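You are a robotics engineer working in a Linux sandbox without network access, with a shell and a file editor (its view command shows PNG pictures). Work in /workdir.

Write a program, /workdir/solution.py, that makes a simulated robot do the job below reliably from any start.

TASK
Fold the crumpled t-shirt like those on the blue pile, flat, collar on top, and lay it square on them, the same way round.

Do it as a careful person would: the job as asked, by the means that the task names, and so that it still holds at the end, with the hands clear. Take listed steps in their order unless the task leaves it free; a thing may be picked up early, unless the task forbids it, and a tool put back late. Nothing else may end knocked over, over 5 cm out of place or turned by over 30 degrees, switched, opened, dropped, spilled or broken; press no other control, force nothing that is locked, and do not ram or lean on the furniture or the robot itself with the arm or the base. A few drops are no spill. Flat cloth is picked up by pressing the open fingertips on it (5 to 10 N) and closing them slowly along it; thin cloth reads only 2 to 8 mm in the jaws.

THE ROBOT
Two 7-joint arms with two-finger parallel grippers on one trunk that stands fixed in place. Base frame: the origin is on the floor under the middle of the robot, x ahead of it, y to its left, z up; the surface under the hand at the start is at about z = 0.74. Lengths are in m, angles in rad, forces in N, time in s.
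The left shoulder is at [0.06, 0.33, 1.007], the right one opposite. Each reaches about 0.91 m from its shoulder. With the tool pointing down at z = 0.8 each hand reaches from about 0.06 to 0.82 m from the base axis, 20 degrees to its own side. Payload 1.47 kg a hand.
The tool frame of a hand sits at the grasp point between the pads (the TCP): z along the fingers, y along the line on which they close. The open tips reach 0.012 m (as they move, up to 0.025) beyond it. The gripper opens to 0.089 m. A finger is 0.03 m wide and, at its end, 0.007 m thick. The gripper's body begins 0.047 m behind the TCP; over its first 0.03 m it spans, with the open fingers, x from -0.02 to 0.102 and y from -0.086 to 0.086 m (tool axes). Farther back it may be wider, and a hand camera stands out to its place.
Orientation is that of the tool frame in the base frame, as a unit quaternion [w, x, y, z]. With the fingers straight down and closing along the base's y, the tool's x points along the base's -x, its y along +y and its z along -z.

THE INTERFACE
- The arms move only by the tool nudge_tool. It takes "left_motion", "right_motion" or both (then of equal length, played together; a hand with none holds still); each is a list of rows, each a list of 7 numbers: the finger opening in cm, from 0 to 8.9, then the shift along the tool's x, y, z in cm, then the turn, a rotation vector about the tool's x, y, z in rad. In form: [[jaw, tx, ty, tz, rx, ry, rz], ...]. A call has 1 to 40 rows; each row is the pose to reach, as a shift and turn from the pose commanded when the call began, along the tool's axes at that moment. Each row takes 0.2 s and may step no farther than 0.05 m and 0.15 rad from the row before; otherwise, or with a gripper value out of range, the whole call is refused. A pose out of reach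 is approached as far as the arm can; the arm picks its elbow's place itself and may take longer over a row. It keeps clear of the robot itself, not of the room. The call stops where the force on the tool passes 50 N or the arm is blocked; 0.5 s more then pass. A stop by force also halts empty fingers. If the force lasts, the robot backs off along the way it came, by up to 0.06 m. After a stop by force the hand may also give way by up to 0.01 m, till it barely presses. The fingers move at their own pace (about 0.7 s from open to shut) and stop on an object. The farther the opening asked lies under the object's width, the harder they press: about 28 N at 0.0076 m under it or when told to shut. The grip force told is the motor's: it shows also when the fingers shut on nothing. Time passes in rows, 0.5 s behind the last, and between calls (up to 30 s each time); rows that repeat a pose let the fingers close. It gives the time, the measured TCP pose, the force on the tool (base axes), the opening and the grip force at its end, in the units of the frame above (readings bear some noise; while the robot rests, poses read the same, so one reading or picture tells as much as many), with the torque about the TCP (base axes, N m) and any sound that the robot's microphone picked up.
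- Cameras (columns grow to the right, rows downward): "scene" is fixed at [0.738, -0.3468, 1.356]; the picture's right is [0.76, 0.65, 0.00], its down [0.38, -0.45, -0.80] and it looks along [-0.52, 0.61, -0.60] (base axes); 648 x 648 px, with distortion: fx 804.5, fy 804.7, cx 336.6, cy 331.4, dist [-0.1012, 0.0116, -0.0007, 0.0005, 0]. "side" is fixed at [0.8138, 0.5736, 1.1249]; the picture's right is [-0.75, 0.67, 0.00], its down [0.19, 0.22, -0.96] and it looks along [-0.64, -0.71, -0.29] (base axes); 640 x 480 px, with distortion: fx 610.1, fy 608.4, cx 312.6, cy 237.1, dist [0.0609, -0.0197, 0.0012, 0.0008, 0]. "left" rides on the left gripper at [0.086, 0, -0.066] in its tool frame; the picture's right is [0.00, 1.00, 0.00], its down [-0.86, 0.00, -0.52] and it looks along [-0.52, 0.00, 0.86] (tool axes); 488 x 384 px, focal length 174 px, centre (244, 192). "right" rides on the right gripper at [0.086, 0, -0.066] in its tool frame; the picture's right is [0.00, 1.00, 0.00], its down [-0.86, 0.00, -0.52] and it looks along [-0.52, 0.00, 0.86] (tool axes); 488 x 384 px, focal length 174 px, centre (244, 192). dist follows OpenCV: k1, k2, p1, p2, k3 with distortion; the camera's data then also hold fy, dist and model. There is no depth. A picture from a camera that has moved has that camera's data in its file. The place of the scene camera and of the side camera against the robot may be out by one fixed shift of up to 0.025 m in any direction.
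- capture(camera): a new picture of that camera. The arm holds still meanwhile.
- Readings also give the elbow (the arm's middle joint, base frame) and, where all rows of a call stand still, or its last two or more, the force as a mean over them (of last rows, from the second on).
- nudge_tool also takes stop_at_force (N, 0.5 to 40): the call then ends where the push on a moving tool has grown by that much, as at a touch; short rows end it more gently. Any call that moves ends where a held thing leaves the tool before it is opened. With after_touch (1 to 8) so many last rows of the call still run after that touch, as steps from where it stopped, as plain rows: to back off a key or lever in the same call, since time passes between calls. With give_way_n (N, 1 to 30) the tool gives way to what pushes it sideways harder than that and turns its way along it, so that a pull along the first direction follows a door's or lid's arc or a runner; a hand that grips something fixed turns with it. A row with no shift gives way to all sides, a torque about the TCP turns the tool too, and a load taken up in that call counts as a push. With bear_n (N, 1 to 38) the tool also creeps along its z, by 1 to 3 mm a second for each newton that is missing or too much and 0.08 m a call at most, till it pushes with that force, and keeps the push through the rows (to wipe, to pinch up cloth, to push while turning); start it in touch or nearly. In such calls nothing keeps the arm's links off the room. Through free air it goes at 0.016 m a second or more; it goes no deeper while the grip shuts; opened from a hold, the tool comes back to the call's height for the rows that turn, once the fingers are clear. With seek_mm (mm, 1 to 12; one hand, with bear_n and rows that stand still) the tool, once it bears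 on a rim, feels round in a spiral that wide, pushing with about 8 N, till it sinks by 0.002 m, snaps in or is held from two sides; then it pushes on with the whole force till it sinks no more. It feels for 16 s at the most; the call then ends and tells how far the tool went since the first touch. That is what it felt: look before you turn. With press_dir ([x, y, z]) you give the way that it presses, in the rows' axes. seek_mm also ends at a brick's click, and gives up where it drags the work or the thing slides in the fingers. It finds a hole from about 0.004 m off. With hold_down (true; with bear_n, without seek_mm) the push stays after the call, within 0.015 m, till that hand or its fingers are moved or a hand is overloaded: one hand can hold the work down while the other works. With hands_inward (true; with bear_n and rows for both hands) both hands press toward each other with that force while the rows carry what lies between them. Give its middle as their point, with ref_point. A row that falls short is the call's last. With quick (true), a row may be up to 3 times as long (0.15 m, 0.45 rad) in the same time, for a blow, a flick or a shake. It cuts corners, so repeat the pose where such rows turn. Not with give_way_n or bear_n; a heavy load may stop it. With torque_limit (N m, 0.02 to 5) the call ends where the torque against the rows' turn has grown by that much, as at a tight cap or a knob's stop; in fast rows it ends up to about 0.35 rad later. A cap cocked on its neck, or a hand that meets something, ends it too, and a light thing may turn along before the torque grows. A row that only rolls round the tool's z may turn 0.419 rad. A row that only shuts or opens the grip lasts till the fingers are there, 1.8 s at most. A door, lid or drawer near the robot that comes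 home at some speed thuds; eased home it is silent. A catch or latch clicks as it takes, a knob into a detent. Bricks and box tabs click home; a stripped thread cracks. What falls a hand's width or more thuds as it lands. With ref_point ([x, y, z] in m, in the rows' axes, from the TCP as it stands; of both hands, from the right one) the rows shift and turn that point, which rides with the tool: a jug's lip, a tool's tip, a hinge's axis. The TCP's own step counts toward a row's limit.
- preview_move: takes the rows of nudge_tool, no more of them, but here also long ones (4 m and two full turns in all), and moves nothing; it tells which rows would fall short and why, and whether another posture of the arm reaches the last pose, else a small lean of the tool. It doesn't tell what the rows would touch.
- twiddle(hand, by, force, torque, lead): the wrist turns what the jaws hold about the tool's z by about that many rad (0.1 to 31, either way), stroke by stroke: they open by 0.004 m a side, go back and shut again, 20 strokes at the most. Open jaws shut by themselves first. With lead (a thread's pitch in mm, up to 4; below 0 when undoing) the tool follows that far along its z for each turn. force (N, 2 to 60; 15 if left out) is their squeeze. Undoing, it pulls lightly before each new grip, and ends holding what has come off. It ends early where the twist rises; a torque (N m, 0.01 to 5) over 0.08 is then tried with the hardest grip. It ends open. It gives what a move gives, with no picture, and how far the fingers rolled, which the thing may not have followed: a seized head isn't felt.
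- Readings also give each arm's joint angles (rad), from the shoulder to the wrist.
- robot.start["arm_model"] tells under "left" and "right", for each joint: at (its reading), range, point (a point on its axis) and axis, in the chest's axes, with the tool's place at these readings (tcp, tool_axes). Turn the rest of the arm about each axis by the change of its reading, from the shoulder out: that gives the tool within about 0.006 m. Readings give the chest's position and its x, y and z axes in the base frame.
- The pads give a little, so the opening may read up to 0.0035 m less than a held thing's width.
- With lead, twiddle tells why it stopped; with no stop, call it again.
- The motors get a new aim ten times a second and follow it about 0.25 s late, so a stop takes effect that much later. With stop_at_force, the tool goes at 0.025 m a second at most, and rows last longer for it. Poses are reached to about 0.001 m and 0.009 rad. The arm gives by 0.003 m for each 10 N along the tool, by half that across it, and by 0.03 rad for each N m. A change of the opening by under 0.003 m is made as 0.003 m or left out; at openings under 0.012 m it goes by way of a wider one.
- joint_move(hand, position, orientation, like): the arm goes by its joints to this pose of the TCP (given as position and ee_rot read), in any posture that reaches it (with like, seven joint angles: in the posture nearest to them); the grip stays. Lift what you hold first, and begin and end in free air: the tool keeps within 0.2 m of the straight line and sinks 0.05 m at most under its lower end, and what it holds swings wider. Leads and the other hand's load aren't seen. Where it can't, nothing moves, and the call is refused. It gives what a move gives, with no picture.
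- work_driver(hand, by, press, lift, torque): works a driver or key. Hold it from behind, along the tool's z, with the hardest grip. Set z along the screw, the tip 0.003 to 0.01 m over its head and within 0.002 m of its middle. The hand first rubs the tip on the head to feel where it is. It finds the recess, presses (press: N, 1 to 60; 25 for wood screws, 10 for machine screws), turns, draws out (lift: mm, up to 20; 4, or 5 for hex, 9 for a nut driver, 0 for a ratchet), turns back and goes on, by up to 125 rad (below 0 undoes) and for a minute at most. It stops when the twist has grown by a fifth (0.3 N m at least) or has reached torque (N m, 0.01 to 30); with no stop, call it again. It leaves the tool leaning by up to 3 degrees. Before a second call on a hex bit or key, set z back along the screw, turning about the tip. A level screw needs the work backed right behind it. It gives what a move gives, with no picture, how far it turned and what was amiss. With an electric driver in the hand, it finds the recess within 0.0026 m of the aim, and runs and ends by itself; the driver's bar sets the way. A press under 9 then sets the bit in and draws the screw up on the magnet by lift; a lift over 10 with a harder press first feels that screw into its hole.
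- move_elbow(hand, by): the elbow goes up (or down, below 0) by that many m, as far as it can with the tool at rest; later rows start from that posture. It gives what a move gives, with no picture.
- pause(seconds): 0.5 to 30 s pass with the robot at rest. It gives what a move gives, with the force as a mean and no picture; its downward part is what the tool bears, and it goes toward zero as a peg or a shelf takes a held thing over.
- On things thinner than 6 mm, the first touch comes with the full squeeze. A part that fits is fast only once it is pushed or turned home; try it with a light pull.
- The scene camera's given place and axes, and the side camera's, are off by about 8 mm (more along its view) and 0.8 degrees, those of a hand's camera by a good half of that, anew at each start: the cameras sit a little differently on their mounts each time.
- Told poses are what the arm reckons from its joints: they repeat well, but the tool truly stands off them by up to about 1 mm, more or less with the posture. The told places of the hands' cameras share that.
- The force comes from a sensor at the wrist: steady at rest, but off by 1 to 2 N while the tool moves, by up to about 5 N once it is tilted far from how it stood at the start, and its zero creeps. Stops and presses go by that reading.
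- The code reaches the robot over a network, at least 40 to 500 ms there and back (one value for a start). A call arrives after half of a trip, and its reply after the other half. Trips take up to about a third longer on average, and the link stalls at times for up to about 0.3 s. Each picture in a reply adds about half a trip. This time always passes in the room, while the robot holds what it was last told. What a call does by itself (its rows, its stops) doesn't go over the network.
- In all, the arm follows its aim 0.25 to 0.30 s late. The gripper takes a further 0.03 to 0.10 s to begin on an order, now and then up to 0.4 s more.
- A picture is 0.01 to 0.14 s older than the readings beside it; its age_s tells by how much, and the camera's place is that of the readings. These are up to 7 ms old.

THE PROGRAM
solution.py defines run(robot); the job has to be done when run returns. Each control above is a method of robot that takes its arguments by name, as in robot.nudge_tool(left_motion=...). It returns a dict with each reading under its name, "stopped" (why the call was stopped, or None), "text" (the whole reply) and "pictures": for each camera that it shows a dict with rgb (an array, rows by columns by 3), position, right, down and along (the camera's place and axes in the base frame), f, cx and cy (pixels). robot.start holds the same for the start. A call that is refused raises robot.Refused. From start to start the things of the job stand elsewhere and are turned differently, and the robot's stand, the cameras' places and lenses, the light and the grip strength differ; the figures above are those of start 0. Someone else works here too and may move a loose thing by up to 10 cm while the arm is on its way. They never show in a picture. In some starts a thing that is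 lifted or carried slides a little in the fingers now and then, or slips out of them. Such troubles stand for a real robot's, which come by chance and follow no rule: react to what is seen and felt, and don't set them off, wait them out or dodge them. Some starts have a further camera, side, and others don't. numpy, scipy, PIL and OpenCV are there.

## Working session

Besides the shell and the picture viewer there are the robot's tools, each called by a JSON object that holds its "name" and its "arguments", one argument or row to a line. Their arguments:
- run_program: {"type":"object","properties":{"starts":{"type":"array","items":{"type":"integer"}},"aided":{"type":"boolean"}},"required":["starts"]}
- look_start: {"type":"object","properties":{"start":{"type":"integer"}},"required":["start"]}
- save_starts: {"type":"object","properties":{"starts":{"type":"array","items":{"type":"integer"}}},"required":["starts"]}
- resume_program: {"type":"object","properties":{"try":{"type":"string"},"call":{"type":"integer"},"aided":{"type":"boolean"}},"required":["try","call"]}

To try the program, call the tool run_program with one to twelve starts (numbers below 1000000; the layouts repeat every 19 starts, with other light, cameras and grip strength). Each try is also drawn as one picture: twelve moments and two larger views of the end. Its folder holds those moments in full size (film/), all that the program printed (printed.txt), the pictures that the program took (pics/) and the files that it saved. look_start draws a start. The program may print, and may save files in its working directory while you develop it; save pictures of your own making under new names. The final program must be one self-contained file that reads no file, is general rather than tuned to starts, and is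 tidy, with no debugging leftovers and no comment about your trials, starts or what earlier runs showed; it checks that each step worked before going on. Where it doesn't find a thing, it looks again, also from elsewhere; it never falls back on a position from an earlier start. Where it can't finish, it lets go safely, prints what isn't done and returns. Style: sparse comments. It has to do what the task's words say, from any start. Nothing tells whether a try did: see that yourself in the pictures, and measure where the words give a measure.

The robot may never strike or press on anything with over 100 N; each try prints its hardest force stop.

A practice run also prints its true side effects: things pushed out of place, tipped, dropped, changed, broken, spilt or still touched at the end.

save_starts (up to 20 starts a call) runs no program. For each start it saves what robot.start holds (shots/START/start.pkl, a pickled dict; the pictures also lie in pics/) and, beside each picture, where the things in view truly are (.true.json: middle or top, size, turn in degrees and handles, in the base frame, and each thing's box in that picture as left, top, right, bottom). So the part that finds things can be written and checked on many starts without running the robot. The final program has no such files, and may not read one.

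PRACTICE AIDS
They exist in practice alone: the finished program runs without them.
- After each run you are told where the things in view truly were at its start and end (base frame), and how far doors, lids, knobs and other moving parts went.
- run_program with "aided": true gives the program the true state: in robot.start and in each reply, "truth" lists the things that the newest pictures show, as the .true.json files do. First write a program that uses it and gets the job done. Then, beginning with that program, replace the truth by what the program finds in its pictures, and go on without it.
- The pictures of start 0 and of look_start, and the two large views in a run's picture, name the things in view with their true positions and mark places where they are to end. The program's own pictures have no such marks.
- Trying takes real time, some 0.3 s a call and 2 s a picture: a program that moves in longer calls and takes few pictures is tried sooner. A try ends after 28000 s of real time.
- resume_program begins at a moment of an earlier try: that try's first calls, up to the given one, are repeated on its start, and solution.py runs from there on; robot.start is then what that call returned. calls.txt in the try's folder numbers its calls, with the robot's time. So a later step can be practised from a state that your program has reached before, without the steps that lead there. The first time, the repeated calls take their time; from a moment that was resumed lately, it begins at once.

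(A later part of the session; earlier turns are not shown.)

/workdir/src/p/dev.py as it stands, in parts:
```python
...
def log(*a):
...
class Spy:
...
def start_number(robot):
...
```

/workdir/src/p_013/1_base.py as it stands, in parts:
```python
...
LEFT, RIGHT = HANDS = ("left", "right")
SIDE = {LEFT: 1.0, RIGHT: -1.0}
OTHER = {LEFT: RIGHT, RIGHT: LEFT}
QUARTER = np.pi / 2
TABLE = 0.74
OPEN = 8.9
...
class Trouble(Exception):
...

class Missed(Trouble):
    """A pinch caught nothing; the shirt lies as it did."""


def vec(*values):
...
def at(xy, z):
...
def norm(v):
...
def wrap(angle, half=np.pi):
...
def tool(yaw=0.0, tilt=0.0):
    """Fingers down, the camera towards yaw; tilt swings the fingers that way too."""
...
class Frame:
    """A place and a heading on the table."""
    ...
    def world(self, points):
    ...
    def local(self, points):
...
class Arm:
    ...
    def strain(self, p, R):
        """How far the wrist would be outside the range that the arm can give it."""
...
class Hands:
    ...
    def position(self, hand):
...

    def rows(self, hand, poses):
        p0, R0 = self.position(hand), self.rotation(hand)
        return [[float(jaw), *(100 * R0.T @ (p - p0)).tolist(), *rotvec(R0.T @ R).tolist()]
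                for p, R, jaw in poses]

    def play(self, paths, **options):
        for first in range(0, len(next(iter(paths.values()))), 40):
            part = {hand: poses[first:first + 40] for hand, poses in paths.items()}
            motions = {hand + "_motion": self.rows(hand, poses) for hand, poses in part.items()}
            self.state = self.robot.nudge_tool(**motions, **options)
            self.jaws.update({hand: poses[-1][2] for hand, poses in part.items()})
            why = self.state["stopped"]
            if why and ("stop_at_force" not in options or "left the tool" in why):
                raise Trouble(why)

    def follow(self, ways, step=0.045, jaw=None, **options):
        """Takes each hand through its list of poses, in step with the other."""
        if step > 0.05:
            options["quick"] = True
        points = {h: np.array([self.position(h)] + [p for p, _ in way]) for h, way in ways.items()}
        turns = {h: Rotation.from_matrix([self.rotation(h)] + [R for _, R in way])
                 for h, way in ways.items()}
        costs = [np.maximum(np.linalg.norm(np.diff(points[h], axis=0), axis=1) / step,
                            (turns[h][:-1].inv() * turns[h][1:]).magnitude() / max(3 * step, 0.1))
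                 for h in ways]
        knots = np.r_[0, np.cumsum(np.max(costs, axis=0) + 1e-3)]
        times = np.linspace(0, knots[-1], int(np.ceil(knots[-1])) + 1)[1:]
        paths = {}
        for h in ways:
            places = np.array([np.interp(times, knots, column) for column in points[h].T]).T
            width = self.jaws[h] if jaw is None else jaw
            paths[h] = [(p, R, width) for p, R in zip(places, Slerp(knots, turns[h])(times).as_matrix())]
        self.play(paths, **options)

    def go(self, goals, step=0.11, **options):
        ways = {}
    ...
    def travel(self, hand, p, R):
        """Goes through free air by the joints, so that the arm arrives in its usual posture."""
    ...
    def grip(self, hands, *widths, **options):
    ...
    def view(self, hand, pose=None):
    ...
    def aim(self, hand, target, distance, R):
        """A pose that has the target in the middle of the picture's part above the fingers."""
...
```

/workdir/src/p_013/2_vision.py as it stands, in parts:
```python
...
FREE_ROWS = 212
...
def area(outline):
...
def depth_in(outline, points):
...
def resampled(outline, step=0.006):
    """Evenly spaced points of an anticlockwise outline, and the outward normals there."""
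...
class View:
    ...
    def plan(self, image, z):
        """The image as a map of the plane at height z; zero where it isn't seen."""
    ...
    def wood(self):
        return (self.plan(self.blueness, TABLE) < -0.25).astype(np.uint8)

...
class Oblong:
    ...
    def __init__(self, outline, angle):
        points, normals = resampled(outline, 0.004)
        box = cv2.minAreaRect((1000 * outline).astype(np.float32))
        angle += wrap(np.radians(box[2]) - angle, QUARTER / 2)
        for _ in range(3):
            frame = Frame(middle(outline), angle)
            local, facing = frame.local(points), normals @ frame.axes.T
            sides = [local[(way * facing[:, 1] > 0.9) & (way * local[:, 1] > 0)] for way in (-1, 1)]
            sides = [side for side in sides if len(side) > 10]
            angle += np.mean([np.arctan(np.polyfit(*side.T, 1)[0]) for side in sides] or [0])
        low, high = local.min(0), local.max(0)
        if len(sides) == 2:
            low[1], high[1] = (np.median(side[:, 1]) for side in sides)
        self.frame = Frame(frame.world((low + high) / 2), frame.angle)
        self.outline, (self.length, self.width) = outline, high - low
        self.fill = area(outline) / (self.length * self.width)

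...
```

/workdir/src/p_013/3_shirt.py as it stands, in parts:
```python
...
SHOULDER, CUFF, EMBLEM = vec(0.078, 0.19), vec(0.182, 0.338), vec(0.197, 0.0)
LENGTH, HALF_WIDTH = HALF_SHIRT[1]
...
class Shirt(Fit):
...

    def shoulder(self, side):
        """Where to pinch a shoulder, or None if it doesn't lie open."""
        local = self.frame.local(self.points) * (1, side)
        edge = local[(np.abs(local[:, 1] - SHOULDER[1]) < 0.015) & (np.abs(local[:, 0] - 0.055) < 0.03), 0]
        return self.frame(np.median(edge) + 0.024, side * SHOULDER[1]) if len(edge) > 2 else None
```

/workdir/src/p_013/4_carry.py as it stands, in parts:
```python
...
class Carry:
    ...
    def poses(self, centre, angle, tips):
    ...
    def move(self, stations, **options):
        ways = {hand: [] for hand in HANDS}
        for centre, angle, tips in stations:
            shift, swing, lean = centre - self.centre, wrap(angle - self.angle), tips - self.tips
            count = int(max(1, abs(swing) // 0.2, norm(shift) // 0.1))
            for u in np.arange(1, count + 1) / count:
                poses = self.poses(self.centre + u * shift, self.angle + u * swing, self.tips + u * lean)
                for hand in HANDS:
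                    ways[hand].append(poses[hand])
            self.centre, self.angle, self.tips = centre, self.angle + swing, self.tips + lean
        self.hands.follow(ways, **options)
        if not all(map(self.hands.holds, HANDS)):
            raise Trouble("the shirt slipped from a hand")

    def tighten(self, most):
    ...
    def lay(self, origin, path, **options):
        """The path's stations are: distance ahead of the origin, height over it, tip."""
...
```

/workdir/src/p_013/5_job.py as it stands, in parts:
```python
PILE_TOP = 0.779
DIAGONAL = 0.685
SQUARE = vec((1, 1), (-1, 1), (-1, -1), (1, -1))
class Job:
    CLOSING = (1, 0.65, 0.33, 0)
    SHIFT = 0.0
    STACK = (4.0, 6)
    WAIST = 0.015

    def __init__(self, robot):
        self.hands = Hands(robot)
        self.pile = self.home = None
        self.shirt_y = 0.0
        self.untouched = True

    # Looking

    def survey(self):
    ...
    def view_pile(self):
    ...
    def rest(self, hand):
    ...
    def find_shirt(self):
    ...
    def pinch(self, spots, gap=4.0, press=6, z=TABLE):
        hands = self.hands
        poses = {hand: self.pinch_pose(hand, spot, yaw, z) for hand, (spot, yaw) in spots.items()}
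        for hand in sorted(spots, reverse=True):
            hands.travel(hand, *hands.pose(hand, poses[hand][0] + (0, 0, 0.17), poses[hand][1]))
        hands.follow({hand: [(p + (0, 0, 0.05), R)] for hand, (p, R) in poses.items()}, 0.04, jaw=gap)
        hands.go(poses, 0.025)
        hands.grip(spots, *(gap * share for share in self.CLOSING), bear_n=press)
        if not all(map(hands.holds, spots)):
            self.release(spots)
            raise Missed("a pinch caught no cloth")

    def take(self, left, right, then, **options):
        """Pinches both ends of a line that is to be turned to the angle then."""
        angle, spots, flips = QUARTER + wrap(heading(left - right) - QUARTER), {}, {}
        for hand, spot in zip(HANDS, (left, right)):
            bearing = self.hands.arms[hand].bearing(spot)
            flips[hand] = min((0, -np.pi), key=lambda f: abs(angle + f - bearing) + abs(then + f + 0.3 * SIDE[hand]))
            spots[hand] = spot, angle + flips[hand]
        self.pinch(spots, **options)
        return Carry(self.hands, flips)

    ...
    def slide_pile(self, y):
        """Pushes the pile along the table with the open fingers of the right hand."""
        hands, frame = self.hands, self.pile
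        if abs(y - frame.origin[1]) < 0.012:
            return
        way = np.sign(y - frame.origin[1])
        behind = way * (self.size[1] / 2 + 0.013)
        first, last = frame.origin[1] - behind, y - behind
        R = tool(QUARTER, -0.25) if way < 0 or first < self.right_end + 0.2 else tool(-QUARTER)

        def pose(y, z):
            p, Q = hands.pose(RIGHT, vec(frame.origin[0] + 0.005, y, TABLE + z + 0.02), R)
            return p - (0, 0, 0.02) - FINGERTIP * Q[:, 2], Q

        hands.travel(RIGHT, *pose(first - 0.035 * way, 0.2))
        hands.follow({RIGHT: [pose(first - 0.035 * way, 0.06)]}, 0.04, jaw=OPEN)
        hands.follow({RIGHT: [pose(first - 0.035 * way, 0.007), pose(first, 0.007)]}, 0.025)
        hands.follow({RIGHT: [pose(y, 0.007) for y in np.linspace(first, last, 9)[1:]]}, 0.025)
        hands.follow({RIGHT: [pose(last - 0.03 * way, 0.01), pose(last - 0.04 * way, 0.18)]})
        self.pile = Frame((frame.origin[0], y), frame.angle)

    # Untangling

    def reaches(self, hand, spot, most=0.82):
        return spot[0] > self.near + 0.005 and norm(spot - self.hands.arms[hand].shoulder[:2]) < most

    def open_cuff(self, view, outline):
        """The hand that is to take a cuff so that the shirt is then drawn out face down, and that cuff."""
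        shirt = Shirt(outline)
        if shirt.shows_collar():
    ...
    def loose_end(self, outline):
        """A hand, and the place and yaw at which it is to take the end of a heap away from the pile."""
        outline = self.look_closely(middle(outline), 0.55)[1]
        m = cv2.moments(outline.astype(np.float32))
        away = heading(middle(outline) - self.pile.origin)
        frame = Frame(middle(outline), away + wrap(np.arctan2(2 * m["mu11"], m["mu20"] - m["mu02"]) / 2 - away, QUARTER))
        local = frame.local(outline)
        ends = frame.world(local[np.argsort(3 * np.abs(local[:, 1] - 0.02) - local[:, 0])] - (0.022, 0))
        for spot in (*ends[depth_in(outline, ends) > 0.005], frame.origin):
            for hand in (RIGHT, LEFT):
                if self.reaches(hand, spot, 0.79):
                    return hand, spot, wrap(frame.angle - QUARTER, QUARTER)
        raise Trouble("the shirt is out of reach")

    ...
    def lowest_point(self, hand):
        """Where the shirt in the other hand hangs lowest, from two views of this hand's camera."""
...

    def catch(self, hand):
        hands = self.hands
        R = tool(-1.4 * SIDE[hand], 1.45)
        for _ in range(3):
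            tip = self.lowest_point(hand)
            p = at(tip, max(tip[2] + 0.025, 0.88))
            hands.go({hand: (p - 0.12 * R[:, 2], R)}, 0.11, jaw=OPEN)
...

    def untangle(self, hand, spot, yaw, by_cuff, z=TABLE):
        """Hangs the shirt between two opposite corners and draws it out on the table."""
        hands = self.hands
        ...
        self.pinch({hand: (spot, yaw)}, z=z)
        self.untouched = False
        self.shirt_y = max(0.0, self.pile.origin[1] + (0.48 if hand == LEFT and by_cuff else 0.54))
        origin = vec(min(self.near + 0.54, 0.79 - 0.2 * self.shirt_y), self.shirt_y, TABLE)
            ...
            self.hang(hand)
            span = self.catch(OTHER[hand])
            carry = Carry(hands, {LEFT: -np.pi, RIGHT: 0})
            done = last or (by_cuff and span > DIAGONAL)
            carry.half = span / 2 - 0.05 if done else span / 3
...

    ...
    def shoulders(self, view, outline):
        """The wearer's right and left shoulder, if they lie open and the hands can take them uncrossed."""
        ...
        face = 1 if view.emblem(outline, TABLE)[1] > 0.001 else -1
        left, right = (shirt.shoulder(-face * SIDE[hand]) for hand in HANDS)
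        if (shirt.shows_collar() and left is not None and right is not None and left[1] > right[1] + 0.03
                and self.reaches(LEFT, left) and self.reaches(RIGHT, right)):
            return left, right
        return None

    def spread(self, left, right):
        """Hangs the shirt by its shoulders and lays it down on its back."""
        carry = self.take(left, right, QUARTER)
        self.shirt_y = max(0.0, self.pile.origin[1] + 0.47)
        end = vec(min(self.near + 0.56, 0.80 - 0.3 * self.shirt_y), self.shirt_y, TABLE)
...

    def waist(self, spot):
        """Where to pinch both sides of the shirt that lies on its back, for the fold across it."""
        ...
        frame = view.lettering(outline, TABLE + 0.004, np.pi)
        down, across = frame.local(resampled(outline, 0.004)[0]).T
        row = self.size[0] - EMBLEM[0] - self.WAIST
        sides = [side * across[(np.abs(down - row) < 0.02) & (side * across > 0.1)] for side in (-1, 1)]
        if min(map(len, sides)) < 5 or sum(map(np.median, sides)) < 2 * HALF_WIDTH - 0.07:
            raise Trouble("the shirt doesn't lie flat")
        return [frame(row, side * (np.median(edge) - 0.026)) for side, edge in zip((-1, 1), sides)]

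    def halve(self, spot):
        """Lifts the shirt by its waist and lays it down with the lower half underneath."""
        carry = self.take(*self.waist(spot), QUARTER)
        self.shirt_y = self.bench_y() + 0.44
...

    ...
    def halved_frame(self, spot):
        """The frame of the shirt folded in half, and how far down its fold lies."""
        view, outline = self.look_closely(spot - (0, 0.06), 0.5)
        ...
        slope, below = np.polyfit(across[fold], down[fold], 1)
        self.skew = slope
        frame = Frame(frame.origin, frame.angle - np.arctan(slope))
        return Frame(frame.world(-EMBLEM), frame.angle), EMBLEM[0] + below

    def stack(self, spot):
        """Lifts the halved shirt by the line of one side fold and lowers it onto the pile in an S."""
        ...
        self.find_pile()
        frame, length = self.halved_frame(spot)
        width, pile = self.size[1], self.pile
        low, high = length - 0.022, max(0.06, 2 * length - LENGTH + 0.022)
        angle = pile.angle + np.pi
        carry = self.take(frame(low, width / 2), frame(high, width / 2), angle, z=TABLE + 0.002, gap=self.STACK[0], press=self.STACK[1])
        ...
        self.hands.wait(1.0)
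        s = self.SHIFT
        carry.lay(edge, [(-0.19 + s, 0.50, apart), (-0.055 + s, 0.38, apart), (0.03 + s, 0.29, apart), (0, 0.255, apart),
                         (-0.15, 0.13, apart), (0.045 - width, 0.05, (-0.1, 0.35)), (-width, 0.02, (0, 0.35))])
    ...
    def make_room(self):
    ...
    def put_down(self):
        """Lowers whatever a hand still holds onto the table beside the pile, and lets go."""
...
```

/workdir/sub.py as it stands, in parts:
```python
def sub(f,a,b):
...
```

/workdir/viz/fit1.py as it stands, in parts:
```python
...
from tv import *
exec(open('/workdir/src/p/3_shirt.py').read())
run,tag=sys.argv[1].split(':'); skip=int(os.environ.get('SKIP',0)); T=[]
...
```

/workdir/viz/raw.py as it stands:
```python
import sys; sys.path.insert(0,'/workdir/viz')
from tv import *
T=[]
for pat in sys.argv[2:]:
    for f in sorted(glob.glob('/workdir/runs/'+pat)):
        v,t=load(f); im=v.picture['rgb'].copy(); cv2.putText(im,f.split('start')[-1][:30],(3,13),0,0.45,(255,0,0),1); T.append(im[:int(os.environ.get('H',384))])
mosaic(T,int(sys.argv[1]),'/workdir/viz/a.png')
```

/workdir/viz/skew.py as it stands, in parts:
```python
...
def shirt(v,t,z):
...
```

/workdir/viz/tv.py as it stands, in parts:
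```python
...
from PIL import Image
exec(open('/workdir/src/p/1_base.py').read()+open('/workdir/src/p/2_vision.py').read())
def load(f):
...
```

```bash
cd /workdir; for s in 1089 1139; do echo == $s; grep -v "joint0\|pile" runs/013_start$s/log.txt | awk '/^#/{h=$1" "$5" "$6} /truth/{print h, $0; next} /jaw/{if (h ~ /catch|pinch<untangle \{.bear|untangle \{\}/ && h !~ /lowest|hang|release/ && $0 !~ /jaw 0.08/) print h,$1,$2,$3,$4,$10}' | grep -v "calibrate\|survey\|view_pile" | cut -c1-200 | head -42; done
```

```text
== 1089
#3        truth [[0.511, -0.236, 0.741], [0.503, -0.185, 0.741], [0.444, -0.055, 0.741], [0.533, -0.127, 0.741]] [0.468, -0.177, 0.838] 0.12 0.869 None None
#5        truth [[0.511, -0.236, 0.741], [0.503, -0.185, 0.741], [0.444, -0.055, 0.741], [0.533, -0.127, 0.741]] [0.468, -0.177, 0.838] 0.12 0.869 None None
#7        truth [[0.511, -0.236, 0.741], [0.503, -0.185, 0.741], [0.444, -0.055, 0.741], [0.533, -0.127, 0.741]] [0.468, -0.177, 0.838] 0.12 0.869 None None
#9        truth [[0.511, -0.236, 0.741], [0.503, -0.185, 0.741], [0.444, -0.055, 0.741], [0.533, -0.127, 0.741]] [0.468, -0.177, 0.838] 0.12 0.869 None None
#11        truth [[0.511, -0.236, 0.741], [0.503, -0.185, 0.741], [0.444, -0.055, 0.741], [0.533, -0.127, 0.741]] [0.468, -0.177, 0.838] 0.12 0.869 None None
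#13        truth [[0.511, -0.236, 0.741], [0.503, -0.185, 0.741], [0.444, -0.055, 0.741], [0.533, -0.127, 0.741]] [0.468, -0.177, 0.838] 0.12 0.869 None None
#15        truth [[0.511, -0.236, 0.741], [0.503, -0.185, 0.741], [0.444, -0.055, 0.741], [0.533, -0.127, 0.741]] [0.468, -0.177, 0.838] 0.12 0.869 None None
#15        truth [[0.511, -0.236, 0.741], [0.503, -0.185, 0.741], [0.444, -0.055, 0.741], [0.533, -0.127, 0.741]] [0.468, -0.177, 0.838] 0.12 0.869 None None
#19        truth [[0.511, -0.236, 0.741], [0.503, -0.185, 0.741], [0.444, -0.055, 0.741], [0.533, -0.127, 0.741]] [0.468, -0.177, 0.838] 0.12 0.869 None None
#21        truth [[0.511, -0.236, 0.741], [0.503, -0.185, 0.741], [0.444, -0.055, 0.741], [0.533, -0.127, 0.741]] [0.468, -0.177, 0.838] 0.12 0.869 None None
#23 pinch<untangle {} right [0.436, -0.073, 0.821] 0.04
#24 pinch<untangle {} right [0.436, -0.074, 0.772] 0.04
#25 pinch<untangle {'bear_n': right [0.438, -0.074, 0.768] 0.006
#30        truth [[0.55, -0.066, 0.984], [0.512, -0.158, 1.21], [0.488, -0.063, 1.697], [0.493, -0.058, 1.061]] [0.437, -0.023, 1.372] 0.07 1.719 None None
#32        truth [[0.549, -0.066, 0.983], [0.511, -0.158, 1.21], [0.487, -0.063, 1.697], [0.492, -0.058, 1.061]] [0.437, -0.023, 1.372] 0.07 1.719 None None
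#35 catch<untangle {} left [0.553, -0.073, 1.007] 0.003
#36 untangle {} left [0.458, 0.225, 1.3] 0.003
#36 untangle {} right [0.458, -0.225, 1.3] 0.004
#44        truth [[0.457, 0.076, 1.653], [0.444, 0.098, 1.311], [0.522, 0.113, 1.0], [0.49, 0.002, 1.249]] [0.496, 0.002, 1.096] 0.07 1.715 None None
#46        truth [[0.457, 0.077, 1.653], [0.445, 0.1, 1.312], [0.523, 0.114, 1.0], [0.491, 0.004, 1.25]] [0.496, 0.003, 1.096] 0.07 1.715 None None
#49 catch<untangle {} right [0.525, 0.095, 1.019] 0.005
#50 untangle {} left [0.46, 0.283, 1.302] 0.003
#50 untangle {} right [0.459, -0.283, 1.301] 0.005
#51 lay<untangle {} left [0.786, 0.334, 0.783] 0.003
#51 lay<untangle {} right [0.786, -0.336, 0.786] 0.005
#56        truth [[0.766, 0.366, 0.75], [0.507, 0.084, 0.742], [0.757, -0.363, 0.757], [0.467, -0.026, 0.741]] [0.719, -0.259, 0.785] 0.37 0.799 None None
#58        truth [[0.766, 0.366, 0.75], [0.507, 0.084, 0.742], [0.757, -0.363, 0.757], [0.467, -0.026, 0.741]] [0.719, -0.259, 0.785] 0.37 0.799 None None
#60 pinch<untangle {} right [0.597, 0.194, 0.825] 0.04
#61 pinch<untangle {} right [0.598, 0.194, 0.775] 0.04
#62 pinch<untangle {'bear_n': right [0.604, 0.194, 0.77] 0.0
#70        truth [[0.766, 0.366, 0.75], [0.504, 0.088, 0.742], [0.757, -0.363, 0.757], [0.466, -0.024, 0.741]] [0.718, -0.259, 0.784] 0.37 0.8 None None
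#72        truth [[0.766, 0.366, 0.75], [0.504, 0.088, 0.742], [0.757, -0.363, 0.757], [0.466, -0.024, 0.741]] [0.718, -0.259, 0.784] 0.37 0.8 None None
#74 pinch<untangle {} right [0.597, 0.19, 0.826] 0.04
#75 pinch<untangle {} right [0.595, 0.189, 0.775] 0.04
#76 pinch<untangle {'bear_n': right [0.601, 0.191, 0.77] 0.004
#81        truth [[0.45, -0.028, 1.409], [0.443, -0.048, 1.469], [0.546, -0.139, 1.044], [0.573, -0.036, 1.016]] [0.516, -0.088, 0.923] 0.09 1.676 None None
#83        truth [[0.451, -0.029, 1.409], [0.443, -0.048, 1.469], [0.543, -0.143, 1.045], [0.571, -0.041, 1.016]] [0.515, -0.092, 0.923] 0.09 1.676 None None
#86 catch<untangle {} left [0.499, -0.084, 0.935] 0.002
#87 untangle {} left [0.457, 0.25, 1.299] 0.002
#87 untangle {} right [0.459, -0.246, 1.3] 0.002
#95        truth [[0.529, 0.015, 1.14], [0.456, 0.05, 1.079], [0.434, 0.021, 1.359], [0.424, 0.129, 1.435]] [0.492, 0.083, 1.671] 0.09 1.708 None None
#97        truth [[0.53, 0.015, 1.141], [0.458, 0.05, 1.079], [0.435, 0.021, 1.359], [0.424, 0.129, 1.435]] [0.492, 0.084, 1.672] 0.09 1.708 None None
== 1139
#3        truth [[0.507, -0.081, 0.741], [0.514, -0.03, 0.741], [0.496, 0.112, 0.741], [0.56, 0.017, 0.741]] [0.483, -0.012, 0.838] 0.12 0.869 None None
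#5        truth [[0.507, -0.081, 0.741], [0.514, -0.03, 0.741], [0.496, 0.112, 0.741], [0.56, 0.017, 0.741]] [0.483, -0.012, 0.838] 0.12 0.869 None None
#7        truth [[0.507, -0.081, 0.741], [0.514, -0.03, 0.741], [0.496, 0.112, 0.741], [0.56, 0.017, 0.741]] [0.483, -0.012, 0.838] 0.12 0.869 None None
#9        truth [[0.507, -0.081, 0.741], [0.514, -0.03, 0.741], [0.496, 0.112, 0.741], [0.56, 0.017, 0.741]] [0.483, -0.012, 0.838] 0.12 0.869 None None
#11        truth [[0.507, -0.081, 0.741], [0.514, -0.03, 0.741], [0.496, 0.112, 0.741], [0.56, 0.017, 0.741]] [0.483, -0.012, 0.838] 0.12 0.869 None None
#13        truth [[0.507, -0.081, 0.741], [0.514, -0.03, 0.741], [0.496, 0.112, 0.741], [0.56, 0.017, 0.741]] [0.483, -0.012, 0.838] 0.12 0.869 None None
#13        truth [[0.507, -0.081, 0.741], [0.514, -0.03, 0.741], [0.496, 0.112, 0.741], [0.56, 0.017, 0.741]] [0.483, -0.012, 0.838] 0.12 0.869 None None
#17        truth [[0.507, -0.081, 0.741], [0.514, -0.03, 0.741], [0.496, 0.112, 0.741], [0.56, 0.017, 0.741]] [0.483, -0.012, 0.838] 0.12 0.869 None None
#19        truth [[0.507, -0.081, 0.741], [0.514, -0.03, 0.741], [0.496, 0.112, 0.741], [0.56, 0.017, 0.741]] [0.483, -0.012, 0.838] 0.12 0.869 None None
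#21 pinch<untangle {} right [0.486, 0.098, 0.821] 0.04
#22 pinch<untangle {} right [0.486, 0.098, 0.772] 0.04
#23 pinch<untangle {'bear_n': right [0.487, 0.099, 0.767] 0.005
#28        truth [[0.499, -0.053, 0.954], [0.575, -0.029, 1.181], [0.484, -0.061, 1.697], [0.454, -0.108, 1.034]] [0.41, -0.123, 1.354] 0.07 1.718 None None
#30        truth [[0.5, -0.054, 0.954], [0.575, -0.028, 1.181], [0.484, -0.061, 1.697], [0.455, -0.109, 1.034]] [0.412, -0.124, 1.354] 0.07 1.718 None None
#33 catch<untangle {} left [0.497, -0.047, 0.98] 0.004
#34 untangle {} left [0.437, 0.414, 1.302] 0.004
#34 untangle {} right [0.435, -0.189, 1.301] 0.003
#35 lay<untangle {} left [0.764, 0.464, 0.785] 0.004
#35 lay<untangle {} right [0.765, -0.24, 0.784] 0.003
#40        truth [[0.789, 0.479, 0.742], [0.502, 0.219, 0.742], [0.757, -0.223, 0.754], [0.341, 0.251, 0.743]] [0.48, -0.093, 0.742] 0.59 0.783 None None
#48        truth [[0.432, 0.268, 0.775], [0.391, -0.156, 0.79], [0.443, -0.198, 1.257], [0.327, 0.286, 1.251]] [0.361, 0.044, 1.367] 0.12 1.401 None None
#54        truth [[0.418, 0.279, 0.742], [0.391, -0.171, 0.742], [0.715, -0.208, 0.75], [0.685, 0.311, 0.741]] [0.786, 0.025, 0.75] 0.71 0.791 None None
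#62        truth [[0.693, 0.53, 0.85], [0.688, 0.169, 0.83], [0.735, 0.024, 0.895], [0.744, 0.526, 0.897]] [0.762, 0.273, 0.785] 0.12 1.153 None None
#74        truth [[0.402, -0.052, 0.748], [0.438, 0.017, 0.742], [0.6, -0.052, 0.741], [0.542, 0.073, 0.781]] [0.55, 0.07, 0.748] 0.13 0.867 None None
#76        truth [[0.402, -0.052, 0.748], [0.438, 0.017, 0.742], [0.6, -0.052, 0.741], [0.542, 0.073, 0.781]] [0.55, 0.07, 0.748] 0.13 0.867 None None
#78 pinch<untangle {} right [0.485, 0.133, 0.822] 0.04
#79 pinch<untangle {} right [0.485, 0.133, 0.774] 0.04
#80 pinch<untangle {'bear_n': right [0.486, 0.132, 0.775] 0.006
#85        truth [[0.436, -0.165, 1.253], [0.518, -0.148, 1.068], [0.5, -0.077, 1.168], [0.531, -0.031, 1.636]] [0.463, -0.016, 1.47] 0.09 1.715 None None
#87        truth [[0.437, -0.165, 1.253], [0.517, -0.148, 1.068], [0.501, -0.077, 1.168], [0.531, -0.031, 1.636]] [0.464, -0.014, 1.47] 0.09 1.715 None None
#90 catch<untangle {} left [0.521, -0.14, 1.068] 0.002
#91 untangle {} left [0.437, 0.32, 1.3] 0.002
#91 untangle {} right [0.434, -0.096, 1.301] 0.004
#99        truth [[0.446, 0.129, 1.275], [0.484, 0.056, 1.682], [0.484, 0.049, 1.212], [0.537, 0.169, 0.966]] [0.484, 0.032, 1.044] 0.09 1.711 None None
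#101        truth [[0.448, 0.132, 1.275], [0.484, 0.056, 1.682], [0.482, 0.05, 1.212], [0.54, 0.17, 0.967]] [0.481, 0.035, 1.044] 0.09 1.711 None None
#104 catch<untangle {} right [0.539, 0.165, 0.989] 0.003
#105 untangle {} left [0.437, 0.414, 1.301] 0.002
#105 untangle {} right [0.436, -0.186, 1.301] 0.003
#106 lay<untangle {} left [0.765, 0.469, 0.786] 0.002
#106 lay<untangle {} right [0.766, -0.238, 0.787] 0.003
#111        truth [[0.434, 0.192, 0.742], [0.744, 0.465, 0.744], [0.448, 0.062, 0.745], [0.691, -0.222, 0.741]] [0.704, -0.167, 0.792] 0.43 0.804 None None
#113        truth [[0.434, 0.192, 0.742], [0.744, 0.465, 0.744], [0.448, 0.062, 0.745], [0.691, -0.222, 0.741]] [0.704, -0.167, 0.792] 0.43 0.804 None None
```

```bash
cd /workdir; H=230 python3 viz/raw.py 3 '013_start1089/cap_0[234]*lowest_point.pkl'
```

```text
(no output)
```

View /workdir/viz/a.png

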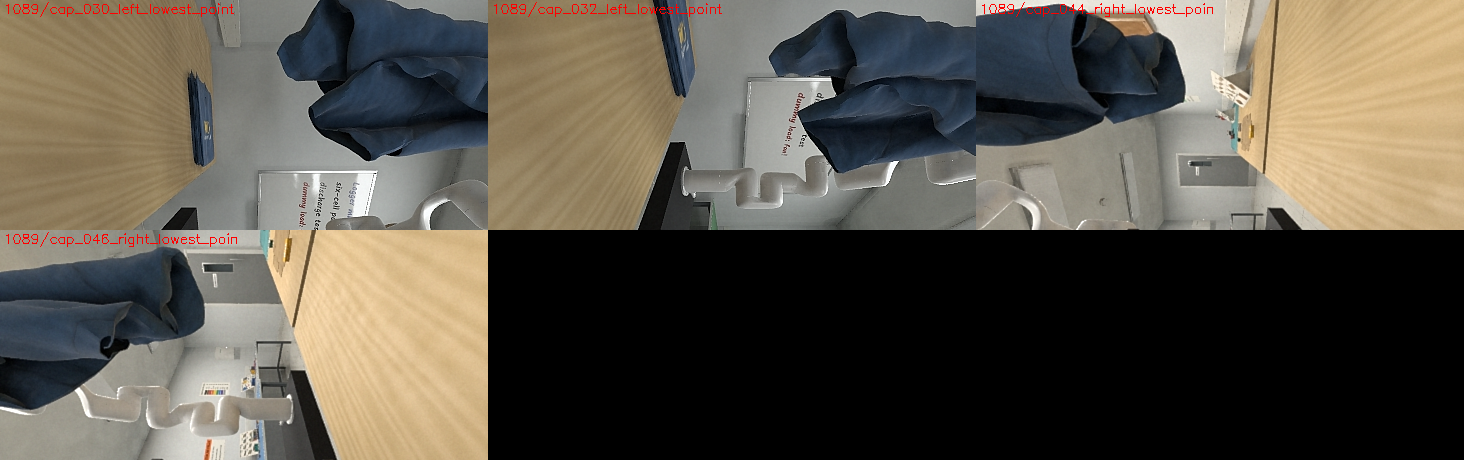

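```bash
cd /workdir/src/p; PYTHONPATH=/workdir python3 - <<'E'
from sub import sub
# open fingers that merely touched something
sub('1_base.py','''        if step > 0.05:
            options["quick"] = True
        points =''','''        if step > 0.05:
            options["quick"] = True
        for _ in range(2):
            try:
                return self.play(self.paths(ways, step, jaw), **options)
            except Slipped:
                if 0 in self.jaws.values():
                    raise
                ways = {hand: way[-1:] for hand, way in ways.items()}
        raise Trouble("something clings to the fingers")

    def paths(self, ways, step, jaw):
        points =''')
sub('1_base.py','''        self.play(paths, **options)

    def go(''','''        return paths

    def go(''')
sub('1_base.py','''            if why and ("stop_at_force" not in options or "left the tool" in why):
                raise Trouble(why)
''','''            if why and "left the tool" in why:
                raise Slipped(why)
            if why and "stop_at_force" not in options:
                raise Trouble(why)
            if why:
                return
''')
sub('1_base.py','''class Missed(Trouble):''','''class Slipped(Trouble):
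    pass


class Missed(Trouble):''')
sub('1_base.py','''    def rows(self''','''    def reached(self, poses, within):
        return all(norm(p - self.position(hand)) < within for hand, (p, _) in poses.items())

    def rows(self''')
sub('2_vision.py','''        return (self.plan(self.blueness, TABLE) < -0.25).astype(np.uint8)''','''        limit = min(-0.05, np.percentile(self.blueness[:FREE_ROWS], 20) + 0.18)
        return (self.plan(self.blueness, TABLE) < limit).astype(np.uint8)''')
sub('3_shirt.py','def shoulder(self, side):','def shoulder(self, side, inset):')
sub('3_shirt.py','np.median(edge) + 0.024','np.median(edge) + inset')
sub('4_carry.py','''            raise Trouble("the shirt slipped from a hand")
''','''            raise Slipped("the shirt slipped from a hand")
        if not (self.hands.state["stopped"] or self.hands.reached(poses, 0.03)):
            raise Trouble("an arm fell short")
''')
sub('5_job.py','DIAGONAL = 0.685','DIAGONAL = 0.66')
sub('5_job.py','''    CLOSING = (1, 0.65, 0.33, 0)
    SHIFT = 0.0
    STACK = (4.0, 6)
    WAIST = 0.015
''','''    ALONG = True
    STACK = (5.0, 6)
    WAIST = (0.012, 4.0, 6)
''')
sub('5_job.py','''        hands.go(poses, 0.025)
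        hands.grip(spots, *(gap * share for share in self.CLOSING), bear_n=press)''','''        hands.go(poses, 0.025)
        if not hands.reached(poses, 0.02):
            raise Trouble("a hand didn't get to the cloth")
        hands.grip(spots, gap, 0.65 * gap, 0.33 * gap, 0, bear_n=press)''')
sub('5_job.py','''    def take(self, left, right, then, **options):''','''    def take(self, left, right, then, twists=(0, 0), **options):''')
sub('5_job.py','''        for hand, spot in zip(HANDS, (left, right)):
            bearing = self.hands.arms[hand].bearing(spot)
            flips[hand] = min((0, -np.pi), key=''','''        if norm(left - right) < 0.22:
            raise Trouble("the hands would be too close to each other")
        for hand, spot, twist in zip(HANDS, (left, right), twists):
            bearing = self.hands.arms[hand].bearing(spot)
            flips[hand] = min((twist, twist - np.pi), key=''')
s=open('5_job.py').read()
a=s.index("        R = tool(QUARTER, -0.25) if way"); b=s.index("    # Untangling")
s=s[:a]+'''        yaw, tilt = (QUARTER, -0.25) if way < 0 or first < self.right_end + 0.2 else (-QUARTER, 0.0)

        def pose(y, height):
            options = []
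            for extra in np.arange(0, 0.5, 0.02):
                R = tool(yaw, tilt + extra * np.sign(yaw * (y - hands.arms[RIGHT].shoulder[1])))
                p = vec(frame.origin[0] + 0.005, y, TABLE + height + 0.015 * abs(R[2, 0])) - 0.012 * R[:, 2]
                options.append((round(hands.arms[RIGHT].strain(p, R), 3), extra, p, R))
            return min(options, key=lambda option: option[:2])[2:]

        hands.travel(RIGHT, *pose(first - 0.035 * way, 0.2))
        hands.follow({RIGHT: [pose(first - 0.035 * way, 0.06)]}, 0.04, jaw=OPEN)
        hands.follow({RIGHT: [pose(first - 0.035 * way, 0.012)]}, 0.025)
        for height in (0.005, 0.007, 0.009):
            places = np.linspace(hands.position(RIGHT)[1] + 0.015 * way, last, 9)
            hands.follow({RIGHT: [pose(y, height) for y in places]}, 0.02, stop_at_force=12)
            if not hands.state["stopped"]:
                break
        last = hands.position(RIGHT)[1]
        hands.follow({RIGHT: [pose(last - 0.03 * way, 0.012), pose(last - 0.04 * way, 0.18)]})
        self.pile = Frame((frame.origin[0], last + behind), frame.angle)

'''+s[b:]
open('5_job.py','w').write(s)
sub('5_job.py','''        """A hand, and the place and yaw at which it is to take the end of a heap away from the pile."""''','''        """A hand, and the place and yaw at which it is to take the shirt's end that points away from the pile."""''')
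sub('5_job.py','''        ends = frame.world(local[np.argsort(3 * np.abs(local[:, 1] - 0.02) - local[:, 0])] - (0.022, 0))
        for spot in (*ends[depth_in(outline, ends) > 0.005], frame.origin):''','''        if area(outline) < 0.06:
            ends = local[np.argsort(3 * np.abs(local[:, 1] - 0.02) - local[:, 0])] - (0.022, 0)
        else:
            ends = local[np.argsort(-np.abs(local[:, 0]) - 0.1 * self.rounds % 2 * local[:, 0])]
            ends *= 1 - 0.03 / np.linalg.norm(ends, axis=1)[:, None]
        ends = frame.world(ends)
        for spot in (*ends[depth_in(outline, ends) > 0.005], frame.origin):'''.replace("-np.abs(local[:, 0]) - 0.1 * self.rounds % 2 * local[:, 0]","-np.abs(local[:, 0] + 0.1 * (-1) ** self.rounds)"))
sub('5_job.py','        self.untouched = True\n','        self.rounds = 0\n')
sub('5_job.py','        self.untouched = False\n','        self.rounds += 1\n')
sub('5_job.py','tip[2] + 0.025, 0.88','tip[2] + depth, 0.88')
sub('5_job.py','''        for _ in range(3):
            tip = self.lowest_point(hand)''','''        for depth in (0.025 if by_cuff else 0.015, 0.025, 0.035):
            tip = self.lowest_point(hand)''')
sub('5_job.py','def catch(self, hand):','def catch(self, hand, by_cuff):')
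sub('5_job.py','span = self.catch(OTHER[hand])','span = self.catch(OTHER[hand], by_cuff and not last)')
sub('5_job.py','done = last or (by_cuff and span > DIAGONAL)','done = last or span > DIAGONAL')
sub('5_job.py','''        left, right = (shirt.shoulder(-face * SIDE[hand]) for hand in HANDS)''','''        left, right = (shirt.shoulder(-face * SIDE[hand], 0.01 if self.ALONG else 0.013) for hand in HANDS)''')
sub('5_job.py','''            return left, right
        return None

    def spread(self, left, right):''','''            return left, right, face
        return None

    def spread(self, left, right, face):''')
sub('5_job.py','''        carry = self.take(left, right, QUARTER)
''','''        if self.ALONG:
            carry = self.take(left, right, QUARTER, [QUARTER + 0.4 * face * SIDE[hand] for hand in HANDS])
        else:
            carry = self.take(left, right, QUARTER, press=10)
''')
sub('5_job.py','''        down, across = frame.local(resampled(outline, 0.004)[0]).T
        row = self.size[0] - EMBLEM[0] - self.WAIST
''','''        frame = Frame(frame.origin, np.pi + 0.5 * wrap(frame.angle - np.pi))
        down, across = frame.local(resampled(outline, 0.004)[0]).T
        row = self.size[0] - EMBLEM[0] - 0.033
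''')
sub('5_job.py','(np.median(edge) - 0.026)','(np.median(edge) - self.WAIST[0])')
sub('5_job.py','carry = self.take(*self.waist(spot), QUARTER)','carry = self.take(*self.waist(spot), QUARTER, gap=self.WAIST[1], press=self.WAIST[2])')
sub('5_job.py','''        self.skew = slope
        frame = Frame(frame.origin, frame.angle - np.arctan(slope))
        return Frame(frame.world(-EMBLEM), frame.angle), EMBLEM[0] + below
''','''        frame = Frame(frame.origin, frame.angle - slope / 2)
        return Frame(frame.world(-EMBLEM), frame.angle), EMBLEM[0] + below, slope
''')
sub('5_job.py','how far down its fold lies."""','how far down its fold lies, and how aslant."""')
sub('5_job.py','frame, length = self.halved_frame(spot)','frame, length, slant = self.halved_frame(spot)')
sub('5_job.py','''        low, high = length - 0.022, max(0.06, 2 * length - LENGTH + 0.022)
''','''        low = length + slant * width / 4 - 0.013
        high = np.clip(2 * length - LENGTH + slant * width + 0.055, 0.06, low - 0.225)
''')
sub('5_job.py','''        s = self.SHIFT
        carry.lay(edge, [(-0.19 + s, 0.50, apart), (-0.055 + s, 0.38, apart), (0.03 + s, 0.29, apart),''','''        carry.lay(edge, [(-0.19, 0.50, apart), (-0.055, 0.38, apart), (0.03, 0.29, apart),''')
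E
cat > e8.py <<'E'
def run(robot):
    sid = start_number(robot); k = (sid // 19) % 12
    spy = Spy(robot); job = Job(spy); spy.mounts = job.hands.mounts; hands = job.hands
    job.ALONG = k % 2 == 0
    job.WAIST = ((0.012, 4.0, 6), (0.016, 4.5, 10))[k // 2 % 2]
    job.STACK = ((5.0, 6), (6.0, 10), (5.0, 12))[k // 4]
    log('variant', k, job.ALONG, job.WAIST, job.STACK)
    hf = job.halved_frame
    def halved(spot):
        r = hf(spot); log('HALF', r[1], r[2]); return r
    job.halved_frame = halved
    try:
        job.survey(); log('SURVEY', job.near, job.right_end, job.size, job.home.origin, job.home.angle, job.hands.mounts[RIGHT] * 1000)
        for n in range(5):
            if hands.state['time'] > 190: return
            try:
                job.make_room()
                spy.tag = 'open'; view, outline = job.find_shirt(); spy.tag = ''
                spots = job.rounds and job.shoulders(view, outline)
                if not spots:
                    cuff = job.rounds and job.open_cuff(view, outline)
                    if cuff: job.untangle(*cuff, 0.0, True)
                    else: job.untangle(*job.loose_end(outline), not job.rounds)
                    continue
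                spot = job.spread(*spots)
                spy.tag = 'flat'; spot = job.halve(spot)
                spy.tag = 'half'; job.stack(spot)
                break
            except Trouble:
                log('TROUBLE', traceback.format_exc()[-300:]); spy.tag = ''
                job.put_down()
        else: return
        job.rest(LEFT)
        spy.tag = 'end'; job.view_pile()
        spy.tag = 'side'
        for yaw in (-0.5, -1.5): hands.view(RIGHT, hands.aim(RIGHT, at(job.pile.origin, PILE_TOP), 0.36, tool(yaw, 0.8)))
        job.slide_pile(job.home.origin[1])
        spy.tag = 'back'; job.view_pile()
    except Exception:
        log('FAIL', traceback.format_exc()[-400:])
E
cd /workdir; sh build.sh e8; sh dry/all.sh
```

```text
== 17 [ 0.4  -0.02] time 247 calls 126
   62 untangle:866<run:1074 drift left 1.27 [0.39, 0.63, 1.3] [1.2, -0.4, -1.3, 1.0, -0.6, 2.0, -2.0]
   63 lay:557<untangle:873 drift left 2.075 [0.71, 0.69, 0.78] [2.1, -1.3, -2.1, 1.1, -1.2, 1.0, -1.6]
   64 release:718<untangle:875 drift left 2.075 [0.71, 0.69, 0.78] [2.1, -1.3, -2.1, 1.1, -1.2, 1.0, -1.6]
   65 release:723<untangle:875 drift left 2.036 [0.7, 0.68, 0.82] [2.0, -1.2, -2.0, 1.2, -1.2, 1.0, -1.6]
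== 2 [ 0.4  -0.52] time 200 calls 100
   37 lay:557<untangle:873 drift right 1.241 [0.54, -0.36, 0.97] [1.1, 0.1, -1.2, 2.0, 0.1, 1.1, -1.7]
== 16 [ 0.4  -0.67] time 202 calls 100
== 9 [ 0.45 -0.77] time 205 calls 102
== 0 [ 0.55 -0.37] time 200 calls 107
== 1 [ 0.45 -0.27] time 238 calls 121
   57 untangle:866<run:1074 drift left 1.402 [0.42, 0.52, 1.3] [1.3, -0.3, -1.4, 1.0, -0.3, 2.1, -1.8]
   58 lay:557<untangle:873 drift left 2.231 [0.75, 0.58, 0.78] [2.3, -1.2, -2.2, 1.1, -1.0, 1.0, -1.5]
   59 release:718<untangle:875 drift left 2.231 [0.75, 0.58, 0.78] [2.3, -1.2, -2.2, 1.1, -1.0, 1.0, -1.5]
   60 release:723<untangle:875 drift left 2.197 [0.74, 0.57, 0.82] [2.3, -1.1, -2.2, 1.1, -1.0, 1.1, -1.5]
== 4 [ 0.55 -0.57] time 199 calls 100
== 5 [ 0.55 -0.27] time 204 calls 108
== 6 [ 0.5  -0.62] time 200 calls 100
== 14 [ 0.5  -0.67] time 202 calls 100
```

```bash
cd /workdir; python3 -c "print([l+19*(60+k) for k,l in enumerate([0,17,9,16,4,1,5,14,6,2,18,7])])"
```

```text
[1140, 1176, 1187, 1213, 1220, 1236, 1259, 1287, 1298, 1313, 1348, 1356]
```

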